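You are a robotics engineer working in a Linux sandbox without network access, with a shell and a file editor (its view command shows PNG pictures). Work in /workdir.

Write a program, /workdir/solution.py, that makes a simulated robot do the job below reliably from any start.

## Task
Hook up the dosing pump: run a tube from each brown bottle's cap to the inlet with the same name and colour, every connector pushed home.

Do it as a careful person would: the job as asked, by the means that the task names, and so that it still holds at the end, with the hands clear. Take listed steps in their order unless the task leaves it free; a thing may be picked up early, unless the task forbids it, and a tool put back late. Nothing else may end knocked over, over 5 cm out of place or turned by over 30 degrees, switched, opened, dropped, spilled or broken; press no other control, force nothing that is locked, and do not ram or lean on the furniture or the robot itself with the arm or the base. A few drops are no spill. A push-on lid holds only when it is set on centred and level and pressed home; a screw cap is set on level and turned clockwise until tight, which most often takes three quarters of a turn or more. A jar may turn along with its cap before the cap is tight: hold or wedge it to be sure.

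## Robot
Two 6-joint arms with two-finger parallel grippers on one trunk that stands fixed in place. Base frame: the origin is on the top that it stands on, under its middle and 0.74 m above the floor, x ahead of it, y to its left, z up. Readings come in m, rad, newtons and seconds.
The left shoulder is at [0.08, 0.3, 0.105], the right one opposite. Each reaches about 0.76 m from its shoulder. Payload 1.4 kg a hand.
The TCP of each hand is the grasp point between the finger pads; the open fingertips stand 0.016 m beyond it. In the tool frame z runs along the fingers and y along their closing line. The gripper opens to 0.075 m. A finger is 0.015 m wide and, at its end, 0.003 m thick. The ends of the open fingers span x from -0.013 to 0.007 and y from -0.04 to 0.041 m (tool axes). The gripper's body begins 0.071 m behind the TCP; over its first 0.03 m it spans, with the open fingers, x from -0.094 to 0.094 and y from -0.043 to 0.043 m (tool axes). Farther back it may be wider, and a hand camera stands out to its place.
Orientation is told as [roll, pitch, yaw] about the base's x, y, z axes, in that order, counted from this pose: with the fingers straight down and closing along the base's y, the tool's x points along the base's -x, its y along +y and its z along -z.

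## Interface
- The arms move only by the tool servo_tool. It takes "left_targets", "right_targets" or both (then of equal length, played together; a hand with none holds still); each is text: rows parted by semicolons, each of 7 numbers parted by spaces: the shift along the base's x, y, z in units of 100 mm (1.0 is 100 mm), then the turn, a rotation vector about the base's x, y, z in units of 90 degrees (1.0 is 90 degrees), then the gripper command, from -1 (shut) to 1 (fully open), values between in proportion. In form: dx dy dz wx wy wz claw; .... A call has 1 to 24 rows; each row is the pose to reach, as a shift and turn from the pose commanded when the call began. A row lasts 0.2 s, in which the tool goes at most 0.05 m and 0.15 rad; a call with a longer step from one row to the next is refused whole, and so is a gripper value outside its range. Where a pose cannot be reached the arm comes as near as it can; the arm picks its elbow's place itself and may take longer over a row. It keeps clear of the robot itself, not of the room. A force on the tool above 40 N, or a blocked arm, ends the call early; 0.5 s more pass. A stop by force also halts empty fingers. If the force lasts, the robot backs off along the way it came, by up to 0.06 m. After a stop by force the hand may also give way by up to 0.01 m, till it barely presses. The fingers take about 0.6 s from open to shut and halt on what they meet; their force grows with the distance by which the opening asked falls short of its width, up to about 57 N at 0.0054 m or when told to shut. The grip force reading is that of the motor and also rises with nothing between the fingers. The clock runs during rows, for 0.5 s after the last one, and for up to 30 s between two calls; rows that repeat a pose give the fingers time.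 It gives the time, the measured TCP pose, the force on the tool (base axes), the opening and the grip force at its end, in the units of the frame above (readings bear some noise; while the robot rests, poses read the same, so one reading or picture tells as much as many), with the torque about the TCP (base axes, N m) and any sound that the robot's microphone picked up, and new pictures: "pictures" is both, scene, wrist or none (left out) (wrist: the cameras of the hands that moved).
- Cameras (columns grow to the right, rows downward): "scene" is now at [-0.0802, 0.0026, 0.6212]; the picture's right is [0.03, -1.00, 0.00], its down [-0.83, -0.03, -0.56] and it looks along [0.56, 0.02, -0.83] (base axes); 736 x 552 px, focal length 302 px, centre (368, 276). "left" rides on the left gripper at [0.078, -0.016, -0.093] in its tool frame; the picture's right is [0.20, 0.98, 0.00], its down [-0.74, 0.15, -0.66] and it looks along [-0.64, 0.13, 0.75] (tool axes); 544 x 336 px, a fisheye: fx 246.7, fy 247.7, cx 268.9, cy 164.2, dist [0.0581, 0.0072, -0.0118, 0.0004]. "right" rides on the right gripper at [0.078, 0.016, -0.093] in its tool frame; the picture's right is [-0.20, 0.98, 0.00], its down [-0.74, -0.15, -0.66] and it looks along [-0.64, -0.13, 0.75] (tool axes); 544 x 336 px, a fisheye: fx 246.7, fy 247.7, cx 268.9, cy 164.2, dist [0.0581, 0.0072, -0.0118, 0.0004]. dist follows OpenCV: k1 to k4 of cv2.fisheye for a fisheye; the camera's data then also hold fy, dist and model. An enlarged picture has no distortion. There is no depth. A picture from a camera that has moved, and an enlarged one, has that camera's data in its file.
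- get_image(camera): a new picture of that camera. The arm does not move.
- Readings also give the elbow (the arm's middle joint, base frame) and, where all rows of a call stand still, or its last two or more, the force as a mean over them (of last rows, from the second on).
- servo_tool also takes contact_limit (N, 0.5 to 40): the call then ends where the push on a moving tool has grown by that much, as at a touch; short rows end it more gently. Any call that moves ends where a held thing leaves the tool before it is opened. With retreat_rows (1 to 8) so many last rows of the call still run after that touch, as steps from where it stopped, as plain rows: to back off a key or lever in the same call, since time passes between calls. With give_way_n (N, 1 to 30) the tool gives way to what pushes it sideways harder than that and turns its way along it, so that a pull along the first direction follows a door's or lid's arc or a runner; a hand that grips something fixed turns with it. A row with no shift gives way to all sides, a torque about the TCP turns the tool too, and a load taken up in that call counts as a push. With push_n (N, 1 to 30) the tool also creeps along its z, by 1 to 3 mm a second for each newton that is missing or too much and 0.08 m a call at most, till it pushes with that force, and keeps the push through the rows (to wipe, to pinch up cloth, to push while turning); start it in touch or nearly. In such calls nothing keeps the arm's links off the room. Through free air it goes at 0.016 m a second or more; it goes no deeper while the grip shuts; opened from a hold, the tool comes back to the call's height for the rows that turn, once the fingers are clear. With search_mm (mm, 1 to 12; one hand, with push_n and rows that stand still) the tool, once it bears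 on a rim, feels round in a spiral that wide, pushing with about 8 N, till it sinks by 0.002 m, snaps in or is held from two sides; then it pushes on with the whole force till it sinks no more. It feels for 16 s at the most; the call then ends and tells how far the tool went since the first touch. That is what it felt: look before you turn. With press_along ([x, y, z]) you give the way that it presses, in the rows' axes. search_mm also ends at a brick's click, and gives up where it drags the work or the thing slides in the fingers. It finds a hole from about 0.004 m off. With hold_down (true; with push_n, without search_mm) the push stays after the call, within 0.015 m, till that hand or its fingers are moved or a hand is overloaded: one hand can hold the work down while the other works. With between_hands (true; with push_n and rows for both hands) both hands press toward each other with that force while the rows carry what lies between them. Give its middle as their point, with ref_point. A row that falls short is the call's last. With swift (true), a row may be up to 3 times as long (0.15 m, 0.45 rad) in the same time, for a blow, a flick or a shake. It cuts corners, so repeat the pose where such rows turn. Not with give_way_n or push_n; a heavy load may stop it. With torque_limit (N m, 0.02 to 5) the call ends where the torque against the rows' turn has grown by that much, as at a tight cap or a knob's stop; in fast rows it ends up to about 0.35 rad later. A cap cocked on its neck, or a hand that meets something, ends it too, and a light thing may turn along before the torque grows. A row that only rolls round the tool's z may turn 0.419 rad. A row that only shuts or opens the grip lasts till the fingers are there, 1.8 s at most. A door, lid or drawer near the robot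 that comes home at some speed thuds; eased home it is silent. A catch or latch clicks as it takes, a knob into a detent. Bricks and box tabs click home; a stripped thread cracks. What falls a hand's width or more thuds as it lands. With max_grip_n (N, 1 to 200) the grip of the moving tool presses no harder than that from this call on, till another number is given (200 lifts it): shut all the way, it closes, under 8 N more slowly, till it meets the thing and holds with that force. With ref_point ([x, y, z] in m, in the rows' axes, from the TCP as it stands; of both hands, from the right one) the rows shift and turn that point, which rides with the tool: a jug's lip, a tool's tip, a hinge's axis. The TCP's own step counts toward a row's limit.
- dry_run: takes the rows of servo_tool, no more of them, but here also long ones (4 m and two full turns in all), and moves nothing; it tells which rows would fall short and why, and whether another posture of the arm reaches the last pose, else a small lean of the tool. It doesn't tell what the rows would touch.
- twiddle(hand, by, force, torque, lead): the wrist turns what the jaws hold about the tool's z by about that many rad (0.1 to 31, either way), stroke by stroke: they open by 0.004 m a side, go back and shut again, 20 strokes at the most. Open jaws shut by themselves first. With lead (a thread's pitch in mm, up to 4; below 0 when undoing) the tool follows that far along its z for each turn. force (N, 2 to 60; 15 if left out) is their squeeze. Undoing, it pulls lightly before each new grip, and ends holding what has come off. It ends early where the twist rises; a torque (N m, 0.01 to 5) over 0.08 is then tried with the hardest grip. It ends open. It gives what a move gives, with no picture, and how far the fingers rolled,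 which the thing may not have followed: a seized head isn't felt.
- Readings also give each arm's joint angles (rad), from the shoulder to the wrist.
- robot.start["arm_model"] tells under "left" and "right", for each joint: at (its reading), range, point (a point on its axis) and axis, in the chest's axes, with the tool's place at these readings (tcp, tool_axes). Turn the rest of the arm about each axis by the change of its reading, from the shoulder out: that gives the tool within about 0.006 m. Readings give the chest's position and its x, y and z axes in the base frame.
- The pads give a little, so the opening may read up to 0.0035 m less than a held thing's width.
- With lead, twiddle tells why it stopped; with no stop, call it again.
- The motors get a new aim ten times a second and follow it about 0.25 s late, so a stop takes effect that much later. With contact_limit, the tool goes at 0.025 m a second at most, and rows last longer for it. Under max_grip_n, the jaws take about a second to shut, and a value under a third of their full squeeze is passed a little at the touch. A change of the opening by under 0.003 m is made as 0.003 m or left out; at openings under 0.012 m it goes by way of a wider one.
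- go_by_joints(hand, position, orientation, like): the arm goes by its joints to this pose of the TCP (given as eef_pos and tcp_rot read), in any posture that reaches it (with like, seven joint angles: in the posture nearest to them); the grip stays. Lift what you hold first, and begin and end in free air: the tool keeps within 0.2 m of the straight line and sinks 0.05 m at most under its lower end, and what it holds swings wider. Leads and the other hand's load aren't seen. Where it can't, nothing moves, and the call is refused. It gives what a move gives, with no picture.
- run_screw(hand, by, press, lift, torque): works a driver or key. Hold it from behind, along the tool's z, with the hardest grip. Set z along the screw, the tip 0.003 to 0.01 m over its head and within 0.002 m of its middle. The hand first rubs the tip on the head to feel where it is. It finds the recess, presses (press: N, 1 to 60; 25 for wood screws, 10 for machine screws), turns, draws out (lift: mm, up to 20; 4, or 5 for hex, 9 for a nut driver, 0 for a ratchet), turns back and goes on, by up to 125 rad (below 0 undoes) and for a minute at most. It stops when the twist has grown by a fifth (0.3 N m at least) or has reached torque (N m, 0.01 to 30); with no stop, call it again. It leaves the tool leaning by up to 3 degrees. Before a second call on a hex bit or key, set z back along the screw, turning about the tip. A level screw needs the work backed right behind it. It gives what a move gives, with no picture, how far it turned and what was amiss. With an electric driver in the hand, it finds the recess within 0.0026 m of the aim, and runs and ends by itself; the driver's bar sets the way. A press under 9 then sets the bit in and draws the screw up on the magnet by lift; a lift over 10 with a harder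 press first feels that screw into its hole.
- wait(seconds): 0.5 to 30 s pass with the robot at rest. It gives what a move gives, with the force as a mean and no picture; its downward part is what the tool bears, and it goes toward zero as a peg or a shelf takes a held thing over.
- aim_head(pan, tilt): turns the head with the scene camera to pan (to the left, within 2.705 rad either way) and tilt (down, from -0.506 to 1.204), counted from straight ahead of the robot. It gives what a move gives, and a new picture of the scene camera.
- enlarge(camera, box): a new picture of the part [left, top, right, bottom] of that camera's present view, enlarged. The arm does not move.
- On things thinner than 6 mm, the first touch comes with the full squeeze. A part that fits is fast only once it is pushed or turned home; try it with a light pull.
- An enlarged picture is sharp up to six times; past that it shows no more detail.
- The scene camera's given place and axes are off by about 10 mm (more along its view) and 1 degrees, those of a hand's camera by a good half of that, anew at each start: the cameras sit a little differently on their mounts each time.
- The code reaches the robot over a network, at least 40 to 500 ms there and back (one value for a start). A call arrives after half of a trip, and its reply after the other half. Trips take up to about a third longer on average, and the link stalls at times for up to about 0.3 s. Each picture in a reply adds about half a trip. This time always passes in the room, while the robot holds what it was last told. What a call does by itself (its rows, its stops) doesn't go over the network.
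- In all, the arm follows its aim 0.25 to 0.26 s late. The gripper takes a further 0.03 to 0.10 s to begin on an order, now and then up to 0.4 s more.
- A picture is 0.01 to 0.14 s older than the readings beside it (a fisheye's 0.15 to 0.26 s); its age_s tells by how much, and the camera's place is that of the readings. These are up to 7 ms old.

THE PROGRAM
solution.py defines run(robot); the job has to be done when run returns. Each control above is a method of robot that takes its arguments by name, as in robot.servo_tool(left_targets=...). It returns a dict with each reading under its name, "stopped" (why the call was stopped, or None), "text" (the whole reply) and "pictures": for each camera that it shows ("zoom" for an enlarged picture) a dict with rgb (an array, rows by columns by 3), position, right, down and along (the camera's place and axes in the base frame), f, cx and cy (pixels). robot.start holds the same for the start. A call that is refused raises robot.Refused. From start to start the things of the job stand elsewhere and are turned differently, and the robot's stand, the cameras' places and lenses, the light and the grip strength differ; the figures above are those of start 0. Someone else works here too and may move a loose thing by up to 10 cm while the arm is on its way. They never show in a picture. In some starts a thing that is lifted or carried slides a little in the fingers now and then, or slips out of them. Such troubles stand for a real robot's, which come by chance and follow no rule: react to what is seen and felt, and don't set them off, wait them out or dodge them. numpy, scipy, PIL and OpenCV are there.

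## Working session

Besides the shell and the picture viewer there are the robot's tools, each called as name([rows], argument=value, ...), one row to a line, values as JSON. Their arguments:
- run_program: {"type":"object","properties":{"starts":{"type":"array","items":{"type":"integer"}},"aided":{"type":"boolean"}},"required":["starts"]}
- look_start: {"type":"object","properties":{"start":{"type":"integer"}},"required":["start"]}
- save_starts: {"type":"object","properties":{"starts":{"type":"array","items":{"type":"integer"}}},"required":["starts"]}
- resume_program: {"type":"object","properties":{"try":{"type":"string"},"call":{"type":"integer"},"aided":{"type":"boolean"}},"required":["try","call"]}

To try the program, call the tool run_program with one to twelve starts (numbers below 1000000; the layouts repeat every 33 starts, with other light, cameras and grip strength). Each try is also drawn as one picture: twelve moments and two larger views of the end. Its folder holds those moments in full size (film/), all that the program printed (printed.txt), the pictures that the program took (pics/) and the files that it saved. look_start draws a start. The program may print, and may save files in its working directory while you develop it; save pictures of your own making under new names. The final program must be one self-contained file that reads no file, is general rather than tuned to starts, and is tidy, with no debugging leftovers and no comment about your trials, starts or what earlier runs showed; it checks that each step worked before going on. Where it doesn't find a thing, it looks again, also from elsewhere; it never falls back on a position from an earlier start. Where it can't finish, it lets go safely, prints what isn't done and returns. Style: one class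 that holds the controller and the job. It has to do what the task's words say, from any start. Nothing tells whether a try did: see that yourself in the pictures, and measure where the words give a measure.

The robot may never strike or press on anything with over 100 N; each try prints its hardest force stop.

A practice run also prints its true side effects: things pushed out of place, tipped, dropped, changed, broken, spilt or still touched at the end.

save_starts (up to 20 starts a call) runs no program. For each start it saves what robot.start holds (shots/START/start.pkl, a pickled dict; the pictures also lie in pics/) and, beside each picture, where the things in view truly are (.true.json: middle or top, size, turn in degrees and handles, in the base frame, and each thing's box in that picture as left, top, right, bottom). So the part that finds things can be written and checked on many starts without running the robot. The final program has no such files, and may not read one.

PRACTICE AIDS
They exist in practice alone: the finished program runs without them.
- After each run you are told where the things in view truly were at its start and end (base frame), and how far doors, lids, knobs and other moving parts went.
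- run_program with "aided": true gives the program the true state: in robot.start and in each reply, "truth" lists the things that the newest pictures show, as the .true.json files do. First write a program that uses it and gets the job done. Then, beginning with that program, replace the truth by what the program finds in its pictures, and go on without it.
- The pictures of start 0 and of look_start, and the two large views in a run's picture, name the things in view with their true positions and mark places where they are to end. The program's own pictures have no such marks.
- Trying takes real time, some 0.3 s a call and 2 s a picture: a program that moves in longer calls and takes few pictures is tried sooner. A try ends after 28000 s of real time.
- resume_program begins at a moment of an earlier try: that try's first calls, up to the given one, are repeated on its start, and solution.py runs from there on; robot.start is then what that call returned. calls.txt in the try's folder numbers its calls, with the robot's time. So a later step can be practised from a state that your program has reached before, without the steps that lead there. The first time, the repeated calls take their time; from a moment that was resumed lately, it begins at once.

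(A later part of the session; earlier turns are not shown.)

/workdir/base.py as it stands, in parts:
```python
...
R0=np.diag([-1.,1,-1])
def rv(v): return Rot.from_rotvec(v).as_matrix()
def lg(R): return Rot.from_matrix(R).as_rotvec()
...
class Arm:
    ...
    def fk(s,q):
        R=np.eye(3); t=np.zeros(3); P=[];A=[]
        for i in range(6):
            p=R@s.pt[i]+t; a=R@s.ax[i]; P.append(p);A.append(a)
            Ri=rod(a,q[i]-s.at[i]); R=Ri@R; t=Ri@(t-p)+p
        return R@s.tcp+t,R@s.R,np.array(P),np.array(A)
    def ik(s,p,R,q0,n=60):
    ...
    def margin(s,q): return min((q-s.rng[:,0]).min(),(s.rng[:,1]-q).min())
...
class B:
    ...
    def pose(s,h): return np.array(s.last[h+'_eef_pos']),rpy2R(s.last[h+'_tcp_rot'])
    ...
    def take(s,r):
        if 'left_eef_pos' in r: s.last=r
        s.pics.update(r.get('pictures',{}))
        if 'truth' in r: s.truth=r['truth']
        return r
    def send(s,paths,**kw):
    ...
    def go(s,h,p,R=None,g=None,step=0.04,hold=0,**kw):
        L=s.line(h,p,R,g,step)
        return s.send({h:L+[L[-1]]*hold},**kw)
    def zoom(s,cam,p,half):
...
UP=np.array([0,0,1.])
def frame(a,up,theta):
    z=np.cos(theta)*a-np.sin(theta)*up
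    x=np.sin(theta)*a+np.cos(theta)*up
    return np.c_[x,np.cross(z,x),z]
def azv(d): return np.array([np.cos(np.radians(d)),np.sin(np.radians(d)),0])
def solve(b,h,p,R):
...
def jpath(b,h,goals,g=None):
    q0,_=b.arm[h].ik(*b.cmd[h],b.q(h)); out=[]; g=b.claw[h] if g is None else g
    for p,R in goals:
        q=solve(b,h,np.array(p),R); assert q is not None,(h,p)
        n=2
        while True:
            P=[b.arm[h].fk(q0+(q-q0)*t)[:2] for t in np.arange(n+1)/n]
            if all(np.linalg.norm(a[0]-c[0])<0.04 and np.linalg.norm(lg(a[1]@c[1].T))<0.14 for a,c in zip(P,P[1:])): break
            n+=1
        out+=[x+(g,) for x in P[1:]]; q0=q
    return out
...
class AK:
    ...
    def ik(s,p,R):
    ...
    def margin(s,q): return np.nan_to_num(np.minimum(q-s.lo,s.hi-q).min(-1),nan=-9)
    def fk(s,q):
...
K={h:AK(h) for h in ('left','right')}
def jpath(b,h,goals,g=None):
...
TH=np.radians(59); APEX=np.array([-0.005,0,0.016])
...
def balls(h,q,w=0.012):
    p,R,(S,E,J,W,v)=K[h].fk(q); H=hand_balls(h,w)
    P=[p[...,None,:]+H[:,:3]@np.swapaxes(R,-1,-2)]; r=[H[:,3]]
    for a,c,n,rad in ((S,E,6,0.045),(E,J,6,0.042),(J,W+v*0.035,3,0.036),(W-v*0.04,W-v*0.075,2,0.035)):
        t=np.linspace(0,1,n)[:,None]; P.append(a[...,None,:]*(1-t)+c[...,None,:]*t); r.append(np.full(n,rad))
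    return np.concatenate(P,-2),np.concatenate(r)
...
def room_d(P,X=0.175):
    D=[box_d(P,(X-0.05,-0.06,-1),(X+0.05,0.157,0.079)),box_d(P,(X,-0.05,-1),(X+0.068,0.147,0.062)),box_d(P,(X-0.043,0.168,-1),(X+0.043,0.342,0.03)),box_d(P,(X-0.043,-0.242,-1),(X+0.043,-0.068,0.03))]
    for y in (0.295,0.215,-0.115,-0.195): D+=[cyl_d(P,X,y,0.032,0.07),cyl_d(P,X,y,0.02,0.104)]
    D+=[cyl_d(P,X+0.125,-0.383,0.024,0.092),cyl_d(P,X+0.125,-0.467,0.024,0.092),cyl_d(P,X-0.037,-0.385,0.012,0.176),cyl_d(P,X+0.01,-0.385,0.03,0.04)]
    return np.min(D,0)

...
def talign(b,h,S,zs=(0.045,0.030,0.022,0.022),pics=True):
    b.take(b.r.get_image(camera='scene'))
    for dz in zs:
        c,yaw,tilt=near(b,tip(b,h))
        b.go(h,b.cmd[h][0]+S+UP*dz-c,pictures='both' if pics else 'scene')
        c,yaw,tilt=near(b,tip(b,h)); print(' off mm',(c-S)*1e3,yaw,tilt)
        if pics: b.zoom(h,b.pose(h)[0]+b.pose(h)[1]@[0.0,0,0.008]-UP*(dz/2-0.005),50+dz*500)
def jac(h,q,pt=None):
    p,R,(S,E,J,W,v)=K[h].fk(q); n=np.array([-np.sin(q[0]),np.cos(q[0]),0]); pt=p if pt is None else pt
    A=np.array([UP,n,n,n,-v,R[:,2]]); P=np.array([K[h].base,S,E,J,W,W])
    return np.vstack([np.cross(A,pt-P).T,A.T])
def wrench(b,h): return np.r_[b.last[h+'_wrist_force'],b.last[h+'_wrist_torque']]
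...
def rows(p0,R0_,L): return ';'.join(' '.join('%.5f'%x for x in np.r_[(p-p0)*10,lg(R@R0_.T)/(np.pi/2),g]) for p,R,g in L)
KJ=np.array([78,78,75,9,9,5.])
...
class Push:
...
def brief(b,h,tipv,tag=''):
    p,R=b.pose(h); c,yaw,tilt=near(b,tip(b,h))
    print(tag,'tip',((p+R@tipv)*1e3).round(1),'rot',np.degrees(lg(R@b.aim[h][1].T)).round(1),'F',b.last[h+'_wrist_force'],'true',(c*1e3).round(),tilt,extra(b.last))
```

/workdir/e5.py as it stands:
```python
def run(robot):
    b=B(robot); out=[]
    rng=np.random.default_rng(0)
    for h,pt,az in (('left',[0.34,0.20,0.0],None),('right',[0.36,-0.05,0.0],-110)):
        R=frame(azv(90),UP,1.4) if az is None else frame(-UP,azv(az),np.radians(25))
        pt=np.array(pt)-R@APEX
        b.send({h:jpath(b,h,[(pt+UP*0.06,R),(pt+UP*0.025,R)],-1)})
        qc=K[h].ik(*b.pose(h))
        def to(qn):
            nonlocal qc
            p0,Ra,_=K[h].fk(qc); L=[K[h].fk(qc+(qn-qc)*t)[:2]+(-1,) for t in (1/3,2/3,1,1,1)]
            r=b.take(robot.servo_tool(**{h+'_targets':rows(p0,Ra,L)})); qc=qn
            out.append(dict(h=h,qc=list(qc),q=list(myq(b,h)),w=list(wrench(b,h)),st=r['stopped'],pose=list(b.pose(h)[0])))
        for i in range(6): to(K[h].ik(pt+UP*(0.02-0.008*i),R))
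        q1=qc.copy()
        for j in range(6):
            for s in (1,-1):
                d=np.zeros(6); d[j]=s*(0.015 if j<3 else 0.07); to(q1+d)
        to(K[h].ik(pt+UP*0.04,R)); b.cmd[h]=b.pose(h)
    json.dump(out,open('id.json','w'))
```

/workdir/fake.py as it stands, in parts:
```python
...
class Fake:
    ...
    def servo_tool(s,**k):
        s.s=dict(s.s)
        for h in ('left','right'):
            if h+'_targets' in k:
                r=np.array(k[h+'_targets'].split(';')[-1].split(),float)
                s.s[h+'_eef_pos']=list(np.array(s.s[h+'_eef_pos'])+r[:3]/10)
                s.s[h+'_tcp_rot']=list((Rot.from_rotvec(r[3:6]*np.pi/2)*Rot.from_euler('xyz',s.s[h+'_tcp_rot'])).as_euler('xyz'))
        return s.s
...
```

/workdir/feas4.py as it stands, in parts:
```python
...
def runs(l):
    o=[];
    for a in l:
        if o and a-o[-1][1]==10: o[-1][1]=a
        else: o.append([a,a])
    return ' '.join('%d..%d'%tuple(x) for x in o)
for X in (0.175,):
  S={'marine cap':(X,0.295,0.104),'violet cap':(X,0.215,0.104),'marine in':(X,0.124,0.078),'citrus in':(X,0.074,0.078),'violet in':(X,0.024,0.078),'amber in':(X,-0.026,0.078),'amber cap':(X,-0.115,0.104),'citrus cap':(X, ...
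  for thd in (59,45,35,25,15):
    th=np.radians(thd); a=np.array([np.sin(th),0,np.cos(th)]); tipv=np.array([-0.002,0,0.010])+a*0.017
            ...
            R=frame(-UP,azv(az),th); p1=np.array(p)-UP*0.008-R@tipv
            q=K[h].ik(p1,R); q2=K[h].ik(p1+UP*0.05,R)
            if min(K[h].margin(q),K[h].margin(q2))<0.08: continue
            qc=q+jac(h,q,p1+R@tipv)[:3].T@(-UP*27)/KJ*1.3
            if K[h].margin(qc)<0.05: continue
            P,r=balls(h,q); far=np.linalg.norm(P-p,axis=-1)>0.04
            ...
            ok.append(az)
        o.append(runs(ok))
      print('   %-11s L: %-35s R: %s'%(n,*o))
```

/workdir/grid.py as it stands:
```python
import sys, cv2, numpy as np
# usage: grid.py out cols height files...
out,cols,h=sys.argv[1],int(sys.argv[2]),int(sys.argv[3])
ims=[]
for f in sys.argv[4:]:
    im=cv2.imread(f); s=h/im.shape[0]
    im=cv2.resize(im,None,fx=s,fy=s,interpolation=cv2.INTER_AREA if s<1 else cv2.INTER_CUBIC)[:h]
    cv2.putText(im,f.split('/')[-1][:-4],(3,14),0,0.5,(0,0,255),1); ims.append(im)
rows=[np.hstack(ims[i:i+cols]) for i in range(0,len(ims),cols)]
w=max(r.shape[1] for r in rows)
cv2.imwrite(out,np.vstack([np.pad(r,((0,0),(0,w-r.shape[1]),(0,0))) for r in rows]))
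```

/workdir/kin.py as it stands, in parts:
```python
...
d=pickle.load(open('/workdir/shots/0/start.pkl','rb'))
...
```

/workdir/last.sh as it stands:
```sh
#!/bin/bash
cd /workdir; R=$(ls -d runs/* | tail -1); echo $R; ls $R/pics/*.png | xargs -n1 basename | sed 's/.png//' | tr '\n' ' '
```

```bash
cd /workdir; cat > feas5.py <<'EOF'
exec(open('base.py').read())
np.set_printoptions(precision=2)
X=0.175
for h,p,ths,azs in (('right',(X,0.295,0.104),(59,52),range(-150,-30,10)),('left',(X,0.295,0.104),(59,40,25,10),(0,60,90,120,150,180,-150,-120,-90))):
  for thd in ths:
    th=np.radians(thd); a=np.array([np.sin(th),0,np.cos(th)]); tipv=np.array([-0.002,0,0.010])+a*0.017
    for az in azs:
        R=frame(-UP,azv(az),th); p1=np.array(p)-UP*0.008-R@tipv
        q=K[h].ik(p1,R); q2=K[h].ik(p1+UP*0.03,R)
        if K[h].margin(q)<-0.1: continue
        qc=q+jac(h,q,p1+R@tipv)[:3].T@(-UP*27)/KJ
        P,r=balls(h,q); far=np.linalg.norm(P-p,axis=-1)>0.04; d=(room_d(P,X)-r); d[~far]=1
        print(h,thd,az,q,'m %.2f up %.2f load %.2f'%(K[h].margin(q),K[h].margin(q2),K[h].margin(qc)),qc-q,'clear %.0f'%(d.min()*1e3),d.argmin())
EOF
python3 feas5.py
```

```text
right 59 -150 [ 1.57  0.94  0.73  0.77 -0.83  0.72] m 0.70 up 0.43 load 0.42 [0.   0.2  0.13 0.34 0.26 0.  ] clear 27 2
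right 59 -140 [ 1.54  0.78  1.05  0.48 -0.69  0.52] m 0.84 up 0.84 load 0.64 [ 0.    0.2   0.14  0.42  0.19 -0.  ] clear 27 15
right 59 -130 [ 1.51  0.68  1.23  0.3  -0.53  0.36] m 1.00 up 1.00 load 0.75 [0.   0.2  0.15 0.49 0.14 0.  ] clear 27 2
right 59 -120 [ 1.47  0.62  1.34  0.19 -0.36  0.23] m 1.18 up 1.18 load 0.81 [0.   0.2  0.15 0.54 0.09 0.  ] clear 27 2
right 59 -110 [ 1.42  0.59  1.4   0.13 -0.17  0.1 ] m 1.36 up 1.27 load 0.84 [0.   0.2  0.16 0.57 0.04 0.  ] clear 6 30
right 59 -100 [ 1.38  0.58  1.42  0.11  0.02 -0.01] m 1.38 up 1.29 load 0.85 [ 0.    0.2   0.16  0.58 -0.    0.  ] clear -2 30
right 59 -90 [ 1.33  0.6   1.39  0.14  0.21 -0.13] m 1.33 up 1.26 load 0.83 [ 0.    0.2   0.16  0.57 -0.05  0.  ] clear -2 30
right 59 -80 [ 1.28  0.63  1.32  0.2   0.39 -0.25] m 1.15 up 1.15 load 0.80 [ 0.    0.2   0.15  0.53 -0.1  -0.  ] clear -2 30
right 59 -70 [ 1.25  0.7   1.2   0.33  0.56 -0.39] m 0.97 up 0.97 load 0.73 [ 0.    0.2   0.15  0.48 -0.15  0.  ] clear -2 30
right 59 -60 [ 1.21  0.8   1.01  0.52  0.72 -0.56] m 0.81 up 0.81 load 0.61 [ 0.    0.2   0.14  0.41 -0.21 -0.  ] clear -0 30
right 59 -50 [ 1.19  0.99  0.63  0.85  0.86 -0.77] m 0.60 up -9.00 load 0.36 [ 0.    0.2   0.13  0.32 -0.27  0.  ] clear 18 30
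right 52 -140 [ 1.52  0.89  0.77  0.77 -0.61  0.58] m 0.73 up 0.47 load 0.39 [0.   0.2  0.14 0.38 0.19 0.  ] clear 29 2
right 52 -130 [ 1.49  0.77  0.99  0.57 -0.47  0.41] m 0.95 up 0.80 load 0.53 [0.   0.2  0.14 0.44 0.14 0.  ] clear 29 2
right 52 -120 [ 1.45  0.71  1.11  0.45 -0.32  0.26] m 1.08 up 0.95 load 0.60 [0.   0.2  0.15 0.48 0.09 0.  ] clear 29 2
right 52 -110 [ 1.42  0.67  1.18  0.39 -0.15  0.12] m 1.14 up 1.02 load 0.64 [ 0.    0.2   0.15  0.51  0.04 -0.  ] clear 20 30
right 52 -100 [ 1.38  0.66  1.2   0.37  0.02 -0.01] m 1.16 up 1.04 load 0.65 [ 0.    0.2   0.15  0.51 -0.   -0.  ] clear 15 30
right 52 -90 [ 1.34  0.68  1.17  0.4   0.18 -0.15] m 1.14 up 1.01 load 0.63 [ 0.    0.2   0.15  0.5  -0.05  0.  ] clear 15 30
right 52 -80 [ 1.3   0.72  1.09  0.47  0.35 -0.29] m 1.06 up 0.92 load 0.59 [ 0.    0.2   0.15  0.47 -0.1  -0.  ] clear 15 30
right 52 -70 [ 1.27  0.79  0.96  0.6   0.5  -0.44] m 0.92 up 0.76 load 0.51 [ 0.    0.2   0.14  0.43 -0.14 -0.  ] clear 15 30
right 52 -60 [ 1.24  0.92  0.7   0.82  0.64 -0.62] m 0.67 up 0.31 load 0.35 [ 0.    0.2   0.13  0.37 -0.2  -0.  ] clear 16 30
left 40 120 [ 0.72 -0.65  2.33  1.62 -0.68  1.82] m -0.09 up -0.19 load -0.00 [ 0.    0.02  0.08 -0.08  0.24  0.  ] clear 33 35
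left 40 150 [ 0.67 -0.98  2.41  1.41 -0.64  1.1 ] m 0.13 up 0.04 load -0.03 [ 0.    0.02  0.1   0.15  0.22 -0.  ] clear 32 35
left 40 180 [-0.15 -1.21  2.46  1.2   0.09 -0.11] m 0.33 up 0.28 load -0.04 [ 0.    0.03  0.12  0.38 -0.03 -0.  ] clear 27 35
left 40 -150 [-0.79 -0.92  2.4   1.46  0.67 -1.25] m 0.08 up -0.01 load -0.03 [ 0.    0.02  0.1   0.11 -0.23  0.  ] clear 33 35
left 25 90 [ 0.27 -0.56  2.23  1.6  -0.42  1.86] m -0.06 up -0.17 load -0.00 [ 0.    0.03  0.08 -0.06  0.1   0.  ] clear 28 35
left 25 120 [ 0.27 -0.72  2.29  1.45 -0.42  1.29] m 0.08 up -0.02 load 0.03 [ 0.    0.03  0.09  0.05  0.11 -0.  ] clear 28 35
left 25 150 [ 0.16 -0.86  2.34  1.31 -0.27  0.63] m 0.22 up 0.13 load 0.06 [ 0.    0.03  0.11  0.16  0.06 -0.  ] clear 28 35
left 25 180 [-0.06 -0.91  2.35  1.26  0.03 -0.06] m 0.28 up 0.19 load 0.07 [ 0.    0.03  0.11  0.2  -0.01 -0.  ] clear 27 35
left 25 -150 [-0.27 -0.84  2.33  1.33  0.31 -0.75] m 0.20 up 0.11 load 0.06 [ 0.    0.03  0.1   0.15 -0.07  0.  ] clear 28 35
left 25 -120 [-0.36 -0.69  2.28  1.48  0.43 -1.39] m 0.06 up -0.04 load 0.02 [ 0.    0.03  0.09  0.03 -0.11 -0.  ] clear 28 35
left 25 -90 [-0.35 -0.54  2.22  1.62  0.41 -1.95] m -0.08 up -0.19 load -0.01 [ 0.    0.03  0.08 -0.07 -0.1   0.  ] clear 28 35
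left 10 60 [-0.13 -0.61  2.24  1.59 -0.16  1.97] m -0.05 up -0.15 load -0.05 [ 0.    0.03  0.09 -0.   -0.03  0.  ] clear 27 35
left 10 90 [-0.14 -0.62  2.24  1.5  -0.17  1.43] m 0.04 up -0.07 load 0.04 [ 0.    0.03  0.09  0.   -0.03  0.  ] clear 27 35
left 10 120 [-0.12 -0.62  2.24  1.42 -0.14  0.92] m 0.12 up 0.01 load 0.11 [ 0.    0.03  0.09  0.   -0.03  0.  ] clear 27 35
left 10 150 [-0.08 -0.63  2.24  1.36 -0.07  0.43] m 0.17 up 0.07 load 0.17 [ 0.    0.03  0.09  0.01 -0.01  0.  ] clear 27 35
left 10 180 [-0.04 -0.63  2.25  1.35  0.01 -0.04] m 0.19 up 0.08 load 0.18 [0.   0.03 0.09 0.01 0.   0.  ] clear 27 35
left 10 -150 [ 0.   -0.62  2.24  1.37  0.09 -0.51] m 0.17 up 0.06 load 0.16 [0.   0.03 0.09 0.01 0.02 0.  ] clear 27 35
left 10 -120 [ 0.04 -0.62  2.24  1.43  0.15 -1.  ] m 0.11 up 0.00 load 0.10 [0.   0.03 0.09 0.   0.03 0.  ] clear 27 35
left 10 -90 [ 0.05 -0.62  2.24  1.51  0.17 -1.52] m 0.02 up -0.08 load 0.02 [0.   0.03 0.09 0.   0.03 0.  ] clear 27 35
```

```bash
cd /workdir; cat >> base.py <<'EOF'
def ramp(b,h,tipv,Fs,R0_=None,pics='scene',stop=True,P=None):
    R0_=b.pose(h)[1] if R0_ is None else R0_
    P=P or Push(b,h,tipv); snapped=False
    for F in Fs:
        if snapped and stop and F>=last: continue
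        last=F
        p,R=b.pose(h); q=K[h].ik(p,R); J=jac(h,q,p+R@tipv)
        dq=J[:3].T@(-UP*F+wrench(b,h)[:3])/KJ*1.1+np.linalg.solve(J.T@J+1e-4*np.eye(6),J.T@np.r_[0,0,0,0.7*lg(R0_@R.T)])
        qc=P.qc; qn=qc+dq; n=max(2,int(np.abs(dq).max()/0.04)+1)
        p0,Ra,_=K[h].fk(qc); L=[K[h].fk(qc+dq*t)[:2]+(-1,) for t in list(np.arange(1,n+1)/n)+[1]*2]
        r=b.take(b.r.servo_tool(**{h+'_targets':rows(p0,Ra,L)},pictures=pics)); b.cmd[h]=b.pose(h); b.aim[h]=(p,R0_); P.qc=qn
        if r['stopped']: P=Push(b,h,tipv)
        brief(b,h,tipv,'F%d'%F)
        snapped|='snap' in r['text']
    return snapped
def park(h):
    sg=1 if h=='left' else -1
    return ([0.33,sg*0.48,0.2],rv([0,0,sg*0.6])@rv([0,-0.4,0])@R0)
EOF
cat > e8.py <<'EOF'
def run(robot):
    b=B(robot); h='left'
    a=np.array([np.sin(TH),0,np.cos(TH)]); tipv=APEX+a*0.021
    b.take(robot.get_image(camera='scene'))
    ramp(b,h,tipv,(0,0))
    b.go(h,b.cmd[h][0],g=0.026/0.0375-1,hold=3,pictures='scene'); brief(b,h,tipv,'open')
    b.zoom(h,b.pose(h)[0]+b.pose(h)[1]@[0.0,0,0.008],80)
    p,R=b.pose(h)
    b.go(h,p+azv(155)*0.03+UP*0.03,step=0.015,pictures='both'); brief(b,h,tipv,'back')
    b.send({h:jpath(b,h,[(p+azv(135)*0.04+UP*0.1,frame(-UP,azv(140),TH)),([0.2,0.33,0.26],frame(-UP,azv(130),0.5)),park(h)])},pictures='scene')
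    h='right'; S=np.array([0.175,0.295,0.104]); R=frame(-UP,azv(-70),TH-0.05)
    b.send({h:jpath(b,h,[([0.33,0.1,0.16],frame(-UP,azv(-75),TH))])},pictures='both')
    b.send({h:jpath(b,h,[([0.28,0.24,0.16],frame(-UP,azv(-75),TH)),(S+UP*0.05-R@APEX,R)])},pictures='both')
    talign(b,h,S,(0.04,0.028,0.021,0.021))
EOF
cat base.py e8.py > solution.py
```

```text
(no output)
```

resume_program(try="runs/017_start0", call=35, aided=true)

```text
start 0: the program crashed; ended at 54 s after 7 calls; force stops 0; side effects: feed tube a is still touched; picture: runs/018_start0/film.png
truly, at the start (base frame, m): feed tube middle [0.398, 0.099, 0.003]; tube connector middle [0.41, -0.148, 0.006], turned 3.0 degrees; tube connector middle [0.387, 0.345, 0.006], turned -177.0 degrees; feed tube middle [0.255, -0.028, 0.004]; tube connector middle [0.269, -0.275, 0.006], turned 2.0 degrees; tube connector middle [0.227, 0.217, 0.006], turned -170.0 degrees; feed tube middle [0.317, 0.08, 0.003]; tube connector middle [0.321, -0.167, 0.006], turned 1.0 degrees; tube connector middle [0.312, 0.327, 0.006], turned -179.0 degrees; feed tube middle [0.251, 0.049, 0.003]; tube connector middle [0.232, -0.197, 0.006], turned -5.0 degrees; tube connector middle [0.271, 0.295, 0.006], turned 176.0 degrees; catch bottle middle [0.3, -0.383, 0.046], turned 90.0 degrees; catch bottle middle [0.3, -0.467, 0.046], turned 90.0 degrees; marine feed bottle middle [0.175, 0.295, 0.055], turned 90.0 degrees; black divider middle [0.395, 0.525, 0.03], turned 90.0 degrees
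truly, at the end (base frame, m): feed tube middle [0.266, 0.079, 0.23]; tube connector middle [0.316, -0.044, 0.161], turned 31.0 degrees; tube connector middle [0.177, 0.124, 0.087], turned -91.0 degrees; feed tube middle [0.255, -0.028, 0.004]; tube connector middle [0.269, -0.275, 0.006], turned 2.0 degrees; tube connector middle [0.227, 0.217, 0.006], turned -170.0 degrees; feed tube middle [0.317, 0.08, 0.003]; tube connector middle [0.321, -0.167, 0.006], turned 1.0 degrees; tube connector middle [0.312, 0.327, 0.006], turned -179.0 degrees; feed tube middle [0.251, 0.049, 0.003]; tube connector middle [0.232, -0.197, 0.006], turned -5.0 degrees; tube connector middle [0.271, 0.295, 0.006], turned 176.0 degrees; violet feed bottle middle [0.175, 0.215, 0.055], turned 90.0 degrees; dosing pump middle [0.184, 0.049, 0.039], turned 90.0 degrees; marine feed bottle middle [0.175, 0.295, 0.055], turned 90.0 degrees; amber feed bottle middle [0.175, -0.115, 0.055], turned 90.0 degrees
F0 tip [164.2 105.1  78.1] rot [ 2.1 -2.8 -0.9] F [-6.2, 5.1, 3.8] true [176. 122.  87.] 10 []
F0 tip [162.  103.7  77.2] rot [ 1.  -1.3 -1.4] F [3.2, -1.6, -4.0] true [176. 122.  87.] 8 []
open tip [160.2 103.3  77.5] rot [-0.3  0.7 -0.5] F [0.2, 0.4, -0.4] true [177. 124.  87.] 3 []
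back tip [130.7 115.4 104. ] rot [ 0.5  1.4 -0.5] F [0.3, 0.1, -0.1] true [177. 124.  87.] 3 []
Traceback (most recent call last):
  File "solution.py", line 287, in run
    b.send({h:jpath(b,h,[(p+azv(135)*0.04+UP*0.1,frame(-UP,azv(140),TH)),([0.2,0.33,0.26],frame(-UP,azv(130),0.5)),park(h)])},pictures='scene')
              ~~~~~^^^^^^^^^^^^^^^^^^^^^^^^^^^^^^^^^^^^^^^^^^^^^^^^^^^^^^^^^^^^^^^^^^^^^^^^^^^^^^^^^^^^^^^^^^^^^^^^^^^^^^^^^
  File "solution.py", line 166, in jpath
    q=K[h].ik(np.array(p),R); assert K[h].margin(q)>0,(h,p,q)
                                     ^^^^^^^^^^^^^^^^
AssertionError: ('left', [0.2, 0.33, 0.26], array([ 0.4963, -0.3907,  1.5574,  1.8658, -0.4889,  1.3417]))
```

```bash
cd /workdir; python3 - <<'EOF'
s=open('base.py').read()
s=s.replace("""    for p,R in goals:
        q=K[h].ik(np.array(p),R); assert K[h].margin(q)>0,(h,p,q)""","""    for G in goals:
        q=K[h].ik(np.array(G[0]),G[1]) if len(G)==2 else np.array(G,float); assert K[h].margin(q)>0,(h,G,q)""")
s=s.replace("return ([0.33,sg*0.48,0.2],rv([0,0,sg*0.6])@rv([0,-0.4,0])@R0)","return [sg*0.9,-0.1,1.5,1.0,0,0]")
open('base.py','w').write(s)
EOF
cat > e8.py <<'EOF'
def run(robot):
    b=B(robot); h='left'
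    a=np.array([np.sin(TH),0,np.cos(TH)]); tipv=APEX+a*0.021
    b.take(robot.get_image(camera='scene'))
    q=K[h].ik(*b.pose(h)); print(q)
    b.send({h:jpath(b,h,[q+[0,0,-0.35,0,0,0],[q[0],-0.7,1.6,1.0,0.3,0]])},pictures='scene')
    b.send({h:jpath(b,h,[[0,-0.7,1.5,0.8,0,0],park(h)])},pictures='scene')
    h='right'; S=np.array([0.175,0.295,0.104]); R=frame(-UP,azv(-70),TH-0.05)
    b.send({h:jpath(b,h,[([0.33,0.1,0.16],frame(-UP,azv(-75),TH))])},pictures='both')
    b.send({h:jpath(b,h,[([0.26,0.24,0.16],frame(-UP,azv(-85),TH)),(S+UP*0.05-R@APEX,R)])},pictures='both')
    talign(b,h,S,(0.04,0.028,0.021,0.021))
EOF
cat base.py e8.py > solution.py; tail -3 runs/018_start0/calls.txt; ls runs/018_start0/pics/*.png
```

```text
40 51.9 s get_image
41 52.1 s enlarge
42 53.5 s servo_tool
runs/018_start0/pics/043_scene.png
runs/018_start0/pics/044_scene.png
runs/018_start0/pics/045_scene.png
runs/018_start0/pics/046_scene.png
runs/018_start0/pics/047_scene.png
runs/018_start0/pics/048_left.png
runs/018_start0/pics/049_zoom.png
runs/018_start0/pics/050_left.png
runs/018_start0/pics/050_scene.png
```

resume_program(try="runs/018_start0", call=42, aided=true)

```text
start 0: the program ran to its end; ended at 72 s after 14 calls; force stops 0; side effects: feed tube a is still touched; feed tube is still touched; picture: runs/019_start0/film.png
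truly, at the start (base frame, m): feed tube middle [0.398, 0.099, 0.003]; tube connector middle [0.41, -0.148, 0.006], turned 3.0 degrees; tube connector middle [0.387, 0.345, 0.006], turned -177.0 degrees; feed tube middle [0.255, -0.028, 0.004]; tube connector middle [0.269, -0.275, 0.006], turned 2.0 degrees; tube connector middle [0.227, 0.217, 0.006], turned -170.0 degrees; feed tube middle [0.317, 0.08, 0.003]; tube connector middle [0.321, -0.167, 0.006], turned 1.0 degrees; tube connector middle [0.312, 0.327, 0.006], turned -179.0 degrees; feed tube middle [0.251, 0.049, 0.003]; tube connector middle [0.232, -0.197, 0.006], turned -5.0 degrees; tube connector middle [0.271, 0.295, 0.006], turned 176.0 degrees; catch bottle middle [0.3, -0.383, 0.046], turned 90.0 degrees; catch bottle middle [0.3, -0.467, 0.046], turned 90.0 degrees; marine feed bottle middle [0.175, 0.295, 0.055], turned 90.0 degrees; black divider middle [0.395, 0.525, 0.03], turned 90.0 degrees
truly, at the end (base frame, m): feed tube middle [0.146, 0.274, 0.13]; tube connector middle [0.175, 0.296, 0.122], turned 43.0 degrees; tube connector middle [0.177, 0.124, 0.087], turned -91.0 degrees; feed tube middle [0.255, -0.028, 0.004]; tube connector middle [0.227, 0.217, 0.006], turned -170.0 degrees; feed tube middle [0.317, 0.08, 0.003]; tube connector middle [0.312, 0.327, 0.006], turned -179.0 degrees; feed tube middle [0.251, 0.049, 0.003]; tube connector middle [0.271, 0.295, 0.006], turned 176.0 degrees; marine feed bottle middle [0.175, 0.295, 0.055], turned 90.0 degrees; violet feed bottle middle [0.175, 0.215, 0.055], turned 90.0 degrees; scent card middle [0.275, 0.525, 0.033], turned 90.0 degrees; yellow divider middle [0.305, 0.525, 0.03], turned 90.0 degrees; yellow divider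 middle [0.335, 0.525, 0.03], turned 90.0 degrees; black divider middle [0.365, 0.525, 0.03], turned 90.0 degrees; dosing pump middle [0.184, 0.049, 0.039], turned 90.0 degrees
[-1.9512 -0.5551  2.3723  1.2271  1.0115 -1.4006]
 off mm [ 2.  1. 41.] 42.0 6
 off mm [ 1.  1. 24.] 43.0 7
 off mm [ 0.  1. 18.] 43.0 7
 off mm [ 0.  1. 18.] 43.0 7
```

```bash
cd /workdir; ./last.sh; P=runs/019_start0/pics; ls $P/*.png | tail -22 | head -8;  python3 grid.py v/a.png 3 420 $(ls $P/*_scene.png | tail -9 | sed -n '1,4p;9p') $(ls $P/*_right.png | tail -1)  $(ls $P/*_zoom.png | tail -4| sed -n '1p;2p;4p')
```

```text
runs/019_start0
053_left 053_scene 054_scene 055_scene 056_scene 057_right 057_scene 058_right 058_scene 059_scene 060_right 060_scene 061_zoom 062_right 062_scene 063_zoom 064_right 064_scene 065_zoom 066_right 066_scene 067_zoom runs/019_start0/pics/053_left.png
runs/019_start0/pics/053_scene.png
runs/019_start0/pics/054_scene.png
runs/019_start0/pics/055_scene.png
runs/019_start0/pics/056_scene.png
runs/019_start0/pics/057_right.png
runs/019_start0/pics/057_scene.png
runs/019_start0/pics/058_right.png
```

View /workdir/v/a.png

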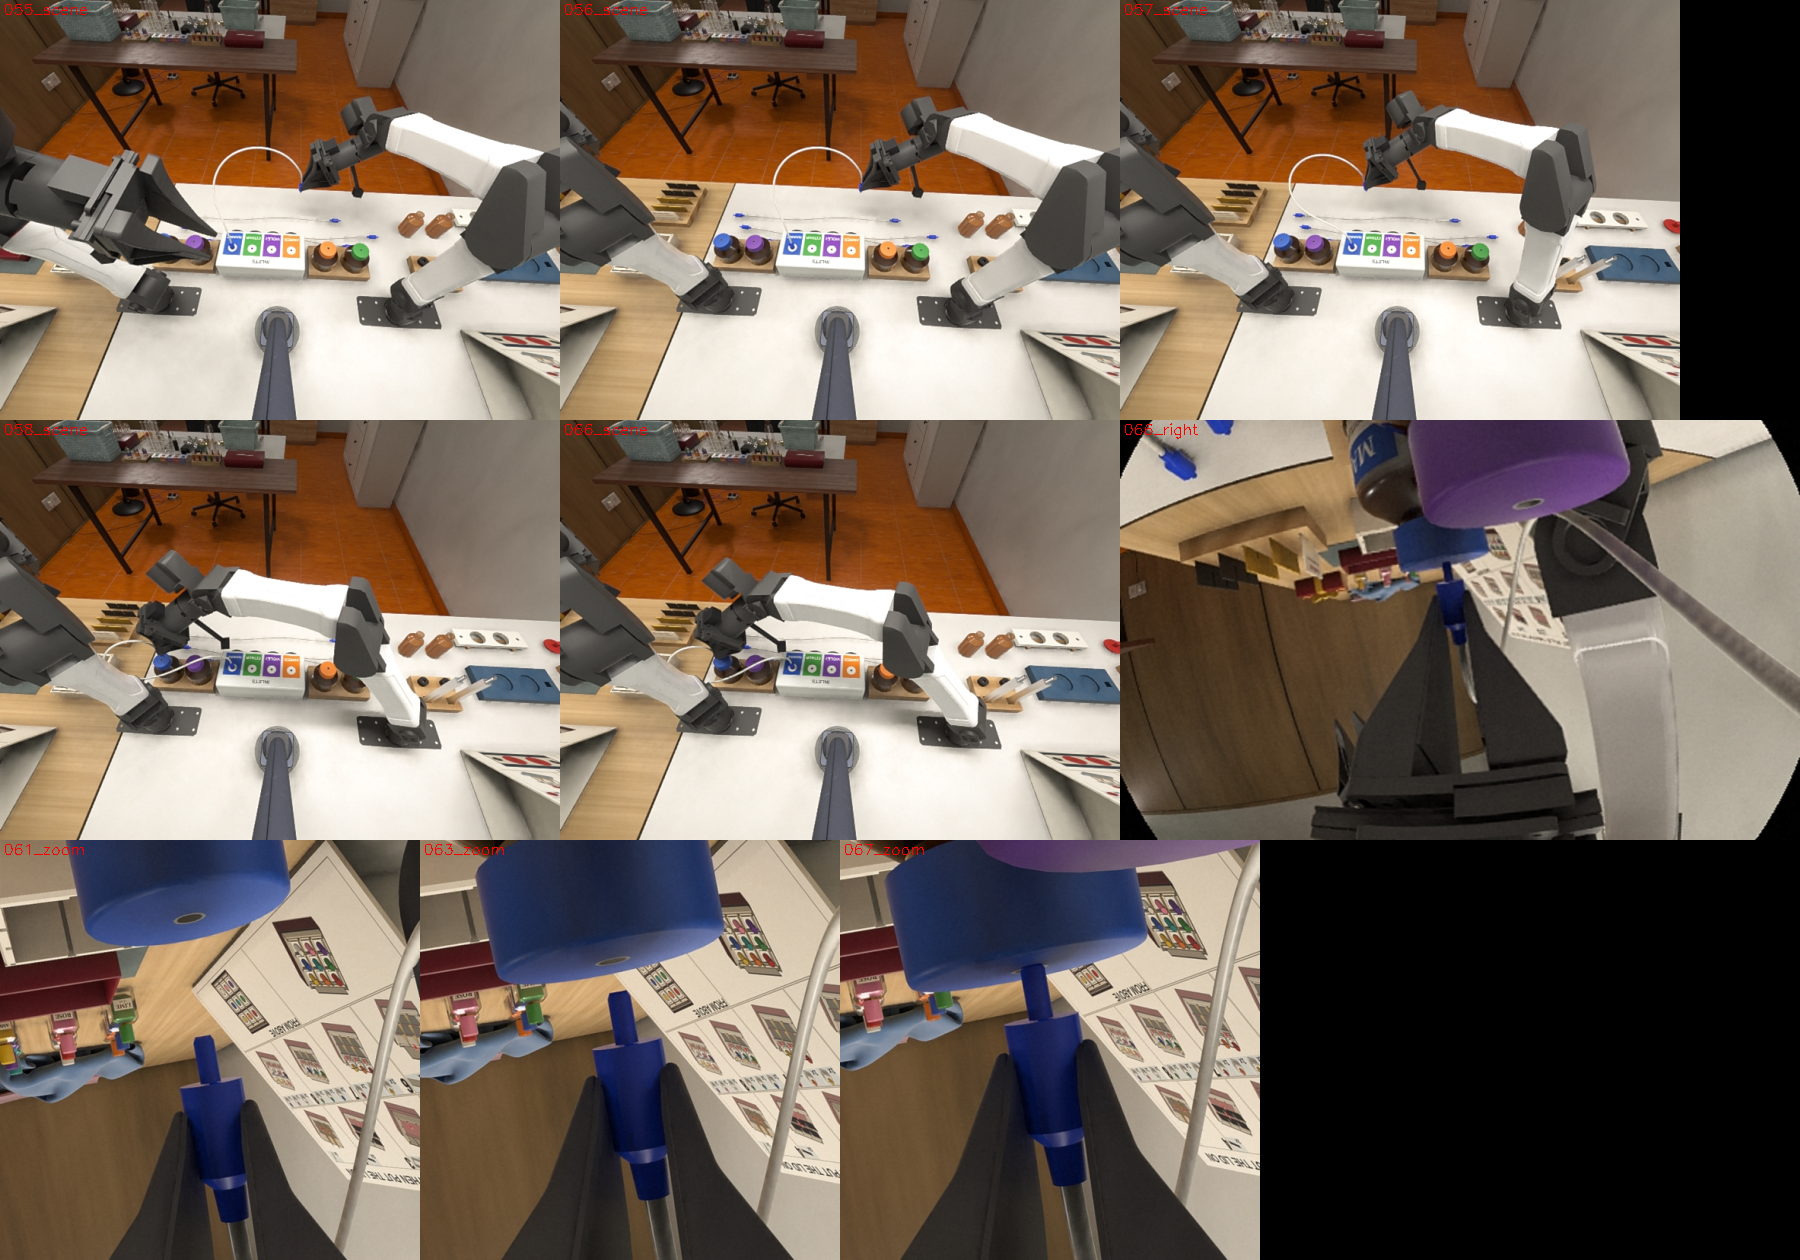

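```bash
cd /workdir; cat > e8.py <<'EOF'
def run(robot):
    b=B(robot); h='right'
    a=np.array([np.sin(TH),0,np.cos(TH)]); tipv=APEX+a*0.021
    b.take(robot.get_image(camera='scene')); brief(b,h,tipv)
    R=b.pose(h)[1]
    r=b.go(h,b.cmd[h][0],hold=4,push_n=8,search_mm=4,press_along=[0,0,-1],pictures='both'); brief(b,h,tipv,'search')
    b.zoom(h,b.pose(h)[0]+b.pose(h)[1]@[0.0,0,0.008],50)
    ramp(b,h,tipv,(3,6,10,14,18,21,24,27,12,0),R)
    b.zoom(h,b.pose(h)[0]+b.pose(h)[1]@[0.0,0,0.008],50)
    b.go(h,b.cmd[h][0],g=0.026/0.0375-1,hold=3,pictures='scene'); brief(b,h,tipv,'open')
    p,R=b.pose(h)
    b.go(h,p+azv(-60)*0.04+UP*0.03,step=0.015,pictures='both')
    b.send({h:jpath(b,h,[([0.33,0.1,0.18],frame(-UP,azv(-75),TH)),park(h)])},pictures='scene')
    b.zoom('scene',[0.175,0.22,0.15],130)
EOF
cat base.py e8.py > solution.py; tail -1 runs/019_start0/calls.txt
```

```text
56 71.9 s enlarge
```

resume_program(try="runs/019_start0", call=56, aided=true)

```text
start 0: the program ran to its end; ended at 131 s after 19 calls; force stops 0; side effects: none; picture: runs/020_start0/film.png
truly, at the start (base frame, m): feed tube middle [0.398, 0.099, 0.003]; tube connector middle [0.41, -0.148, 0.006], turned 3.0 degrees; tube connector middle [0.387, 0.345, 0.006], turned -177.0 degrees; feed tube middle [0.255, -0.028, 0.004]; tube connector middle [0.269, -0.275, 0.006], turned 2.0 degrees; tube connector middle [0.227, 0.217, 0.006], turned -170.0 degrees; feed tube middle [0.317, 0.08, 0.003]; tube connector middle [0.321, -0.167, 0.006], turned 1.0 degrees; tube connector middle [0.312, 0.327, 0.006], turned -179.0 degrees; feed tube middle [0.251, 0.049, 0.003]; tube connector middle [0.232, -0.197, 0.006], turned -5.0 degrees; tube connector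 middle [0.271, 0.295, 0.006], turned 176.0 degrees; catch bottle middle [0.3, -0.383, 0.046], turned 90.0 degrees; catch bottle middle [0.3, -0.467, 0.046], turned 90.0 degrees; marine feed bottle middle [0.175, 0.295, 0.055], turned 90.0 degrees; black divider middle [0.395, 0.525, 0.03], turned 90.0 degrees
truly, at the end (base frame, m): feed tube middle [0.163, 0.29, 0.057]; tube connector middle [0.28, 0.452, 0.007], turned -62.0 degrees; tube connector middle [0.177, 0.124, 0.087], turned -91.0 degrees; feed tube middle [0.255, -0.028, 0.004]; tube connector middle [0.269, -0.275, 0.006], turned 2.0 degrees; tube connector middle [0.227, 0.217, 0.006], turned -170.0 degrees; feed tube middle [0.317, 0.08, 0.003]; tube connector middle [0.321, -0.167, 0.006], turned 1.0 degrees; tube connector middle [0.312, 0.327, 0.006], turned -179.0 degrees; feed tube middle [0.251, 0.049, 0.003]; tube connector middle [0.232, -0.197, 0.006], turned -5.0 degrees; tube connector middle [0.271, 0.295, 0.006], turned 176.0 degrees; scent card middle [0.275, 0.525, 0.033], turned 90.0 degrees; yellow divider middle [0.305, 0.525, 0.03], turned 90.0 degrees; yellow divider middle [0.335, 0.525, 0.03], turned 90.0 degrees; black divider middle [0.365, 0.525, 0.03], turned 90.0 degrees
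 tip [175.2 305.6 117.2] rot [0. 0. 0.] F [0.7, 0.7, 0.5] true [175. 296. 122.] 7 ['4.28 times; it has an f, cx and cy of its own']
search tip [175.3 316.8 116.6] rot [12.  -2.3  2.5] F [0.1, -3.3, 8.0] true [176. 303. 122.] 6 ['the right tool went since the first touch: [0.0012, -0.0001, -0.0012]']
F3 tip [174.7 306.2 115.2] rot [ 2.9 -0.9  0.3] F [-0.6, -1.1, 1.2] true [174. 295. 121.] 4 []
F6 tip [172.8 303.  111.7] rot [-0.3  0.1 -0.2] F [1.0, 2.0, 5.7] true [174. 295. 120.] 7 []
F10 tip [175.1 302.7 107.7] rot [-0.5 -0.2 -0.3] F [-1.4, -0.6, 11.6] true [174. 296. 118.] 6 []
F14 tip [175.5 311.4 117.2] rot [ 2.4 -0.5 -0.1] F [-0.3, -1.7, 2.5] true [175. 301. 122.] 5 ['stops so far: 1', 'stopped in row 4 (right hand): the arm was blocked; the commanded pose is now the measured one']
F18 tip [175.  310.2 114.7] rot [ 0.9 -0.1 -0.1] F [-0.1, -1.6, 4.3] true [175. 300. 120.] 6 ['stops so far: 2', 'stopped in row 13 (right hand): the arm was blocked; the commanded pose is now the measured one']
F21 tip [175.6 309.9 115. ] rot [ 1.4 -0.5  0.1] F [0.1, -1.8, 5.6] true [175. 300. 120.] 6 ['stops so far: 3', 'stopped in row 12 (right hand): the arm was blocked; the commanded pose is now the measured one']
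F24 tip [176.7 312.5 116.7] rot [ 2.2 -1.6  0.3] F [-0.1, -0.9, 4.5] true [175. 302. 122.] 5 ['stops so far: 4', 'stopped in row 14 (right hand): the arm was blocked; the commanded pose is now the measured one']
F27 tip [177.2 315.3 118.2] rot [ 2.7 -2.1  0.3] F [0.9, -1.9, 3.7] true [176. 305. 123.] 5 ['stops so far: 5', 'stopped in row 16 (right hand): the arm was blocked; the commanded pose is now the measured one']
F12 tip [177.5 310.9 118.6] rot [ 0.  -1.  -0.1] F [-0.7, -0.2, 0.6] true [175. 301. 123.] 7 ['stops so far: 6', 'stopped in row 10 (right hand): the arm was blocked; the commanded pose is now the measured one']
F0 tip [173.1 306.  117.1] rot [-1.3 -0.3  0.2] F [-0.9, -0.8, 0.0] true [172. 297. 122.] 8 ['stops so far: 6']
open tip [172.7 305.8 117.2] rot [-0.1  0.2 -0.1] F [0.5, 1.2, -0.2] true [271. 295.   6.] 90 ['stops so far: 6']
```

```bash
cd /workdir; cat > p4.py <<'EOF'
exec(open('base.py').read())
np.set_printoptions(precision=3)
a=np.array([np.sin(TH),0,np.cos(TH)]); tipv=APEX+a*0.021
for h,t,az,th,Fs in (('left',[.1516,.098,.0656],155,TH,[(7.9,-2.1,23)]),('right',[.175,.303,.108],-70,TH-0.05,[(-1.4,-.6,11.6),(0,0,14),(0,0,18)])):
    R=frame(-UP,azv(az),th); p=np.array(t)-R@tipv; q=K[h].ik(p,R)
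    for F in Fs:
        dq=-jac(h,q,np.array(t))[:3].T@F/KJ; p1,R1,_=K[h].fk(q+dq)
        print(h,F,dq,'lead',p1-p,np.linalg.norm(p1-p),np.linalg.norm(lg(R1@R.T)), 'p',p1)
EOF
python3 p4.py; grep -n "blocked" -r runs/020_start0/calls.txt | head -3; sed -n 57,66p runs/020_start0/calls.txt
```

```text
left (7.9, -2.1, 23) [-0.018  0.047  0.094  0.149 -0.453 -0.016] lead [-0.056  0.065 -0.073] 0.11294468047012986 0.533642442957642 p [0.081 0.17  0.017]
right (-1.4, -0.6, 11.6) [-0.01   0.088  0.061  0.18  -0.096 -0.017] lead [ 0.006 -0.05  -0.097] 0.10878040649953337 0.3359802748385019 p [0.186 0.239 0.037]
right (0, 0, 14) [ 0.     0.106  0.076  0.245 -0.08  -0.   ] lead [-0.009 -0.067 -0.115] 0.13335089407796316 0.43405020925806065 p [0.171 0.222 0.019]
right (0, 0, 18) [ 0.     0.136  0.098  0.314 -0.103 -0.   ] lead [-0.013 -0.092 -0.141] 0.16854069188493337 0.557968794773602 p [ 0.167  0.197 -0.007]
57 72.0 s get_image
58 91.4 s servo_tool
59 91.6 s enlarge
60 94.1 s servo_tool
61 96.4 s servo_tool
62 97.9 s servo_tool
63 99.9 s servo_tool
64 103.8 s servo_tool
65 107.4 s servo_tool
66 111.3 s servo_tool
```

```bash
cd /workdir; python3 - <<'EOF'
s=open('feas4.py').read()
s=s.replace("for thd in (59,45,35,25,15):","for thd in (55,45,38,30,20,10,0,-15,-40):").replace("UP*0.05,R","UP*0.025,R").replace("<0.08: continue","<0.05: continue")
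s=s.replace("/KJ*1.3","/KJ").replace("if K[h].margin(qc)<0.05: continue","if K[h].margin(qc)<0.03: continue\n            ld=np.linalg.norm(K[h].fk(qc)[0]-p1)\n            if ld>0.105: continue\n            lds.append(ld)")
s=s.replace("        ok=[]\n","        ok=[]; lds=[]\n").replace("o.append(runs(ok))","o.append(runs(ok)+(' (%.0f)'%(min(lds)*1e3) if ok else ''))").replace("for X in (0.175,):","for X in (float(sys.argv[1]),):")
open('feas6.py','w').write(s)
EOF
python3 feas6.py 0.175
```

```text
theta 55
   marine cap  L:                                     R: 
   violet cap  L: 120..120 160..170 (84)              R: 
   marine in   L: -180..-170 60..60 170..170 (75)     R: 
   citrus in   L: -180..-170 40..60 170..170 (79)     R: 
   violet in   L: -180..-170 40..40 (87)              R: -180..-180 -40..-30 170..170 (95)
   amber in    L: -180..-170 30..40 (95)              R: -180..-180 -50..-40 170..170 (86)
   amber cap   L:                                     R: -180..-170 -70..-60 (80)
   citrus cap  L:                                     R: -170..-160 -110..-100 (81)
theta 45
   marine cap  L:                                     R: 
   violet cap  L: -180..-180 110..120 170..170 (78)   R: 
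   marine in   L: -180..-160 50..70 170..170 (63)     R: 
   citrus in   L: -180..-160 40..60 170..170 (68)     R: -180..-180 -30..-30 170..170 (95)
   violet in   L: -180..-170 30..50 170..170 (75)     R: -180..-180 -40..-30 170..170 (85)
   amber in    L: -180..-170 30..40 (85)              R: -180..-170 -50..-30 170..170 (75)
   amber cap   L:                                     R: -180..-170 -80..-50 170..170 (67)
   citrus cap  L:                                     R: -180..-170 -110..-90 (71)
theta 38
   marine cap  L:                                     R: 
   violet cap  L: -180..-170 100..120 170..170 (67)   R: 
   marine in   L: -180..-150 40..70 160..170 (54)     R: -180..-180 -30..-30 (104)
   citrus in   L: -180..-160 30..60 170..170 (59)     R: -180..-180 -40..-30 170..170 (88)
   violet in   L: -180..-160 30..60 170..170 (66)     R: -180..-170 -50..-20 170..170 (75)
   amber in    L: -180..-170 20..50 170..170 (75)     R: -180..-170 -60..-30 160..170 (66)
   amber cap   L: -180..-180 30..30 (100)             R: -180..-160 -80..-50 170..170 (61)
   citrus cap  L:                                     R: -180..-160 -110..-80 170..170 (60)
theta 30
   marine cap  L: -180..-160 160..170 (80)            R: 
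   violet cap  L: -180..-160 90..170 (55)             R: 
   marine in   L: -180..-150 30..100 150..170 (44)    R: -180..-170 -40..-30 (97)
   citrus in   L: -180..-150 20..80 150..170 (49)     R: -180..-160 -50..-20 170..170 (79)
   violet in   L: -180..-150 20..70 150..170 (57)     R: -180..-160 -60..-20 160..170 (67)
   amber in    L: -180..-160 20..60 160..170 (68)     R: -180..-150 -70..-20 150..170 (56)
   amber cap   L: 40..40 170..170 (98)                R: -180..-140 -100..-40 160..170 (49)
   citrus cap  L:                                     R: -180..-80 160..170 (52)
theta 20
   marine cap  L: -180..-140 130..170 (47)            R: 
   violet cap  L: -180..-150 80..170 (42)             R: 
   marine in   L: -180..-130 20..170 (36)             R: -180..-130 -80..-30 (89)
   citrus in   L: -180..-140 10..170 (42)             R: -180..-20 160..170 (73)
   violet in   L: -180..-140 10..170 (50)             R: -180..-10 150..170 (60)
   amber in    L: -180..-150 10..170 (61)             R: -180..-10 140..170 (50)
   amber cap   L: 40..170 (87)                        R: -180..-30 150..170 (40)
   citrus cap  L:                                     R: -180..-70 150..170 (41)
theta 10
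   marine cap  L: -180..-140 130..170 (31)            R: 
   violet cap  L: -180..-150 80..170 (34)             R: 
   marine in   L: -180..-120 10..170 (43)             R: -160..-50 (84)
   citrus in   L: -180..-130 0..170 (48)              R: -180..0 150..170 (73)
   violet in   L: -180..-140 0..170 (55)              R: -180..0 140..170 (63)
   amber in    L: -180..-140 0..170 (63)              R: -180..0 140..170 (55)
   amber cap   L:                                     R: -180..-20 140..170 (42)
   citrus cap  L:                                     R: -180..-60 150..170 (35)
theta 0
   marine cap  L:                                     R: 
   violet cap  L: -180..-160 90..170 (29)             R: 
   marine in   L: -180..-120 0..170 (34)              R: 
   citrus in   L: -180..-120 0..170 (40)              R: -180..-170 -50..10 140..170 (72)
   violet in   L: -180..-130 0..170 (49)              R: -180..10 130..170 (58)
   amber in    L: -180..-130 -10..170 (59)            R: -180..0 130..170 (48)
   amber cap   L:                                     R: -180..0 120..170 (37)
   citrus cap  L:                                     R: -180..-60 150..170 (30)
theta -15
   marine cap  L:                                     R: 
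   violet cap  L:                                     R: 
   marine in   L: -180..-110 -10..90 160..170 (59)    R: 
   citrus in   L: -180..-120 -10..70 170..170 (64)    R: -20..0 140..160 (91)
   violet in   L: -180..-120 -10..50 (71)             R: -30..10 130..170 (79)
   amber in    L: -170..-130 -10..30 (80)             R: -180..-170 -50..10 120..170 (70)
   amber cap   L:                                     R: -40..10 110..160 (61)
   citrus cap  L:                                     R: 
theta -40
   marine cap  L:                                     R: 
   violet cap  L:                                     R: 
   marine in   L: -150..-130 -10..30 (89)             R: 
   citrus in   L: -150..-120 -10..30 (93)             R: 
   violet in   L: -160..-140 0..20 (101)              R: 
   amber in    L:                                     R: -20..0 140..160 (100)
   amber cap   L:                                     R: -20..10 110..130 (91)
   citrus cap  L:                                     R: 
```

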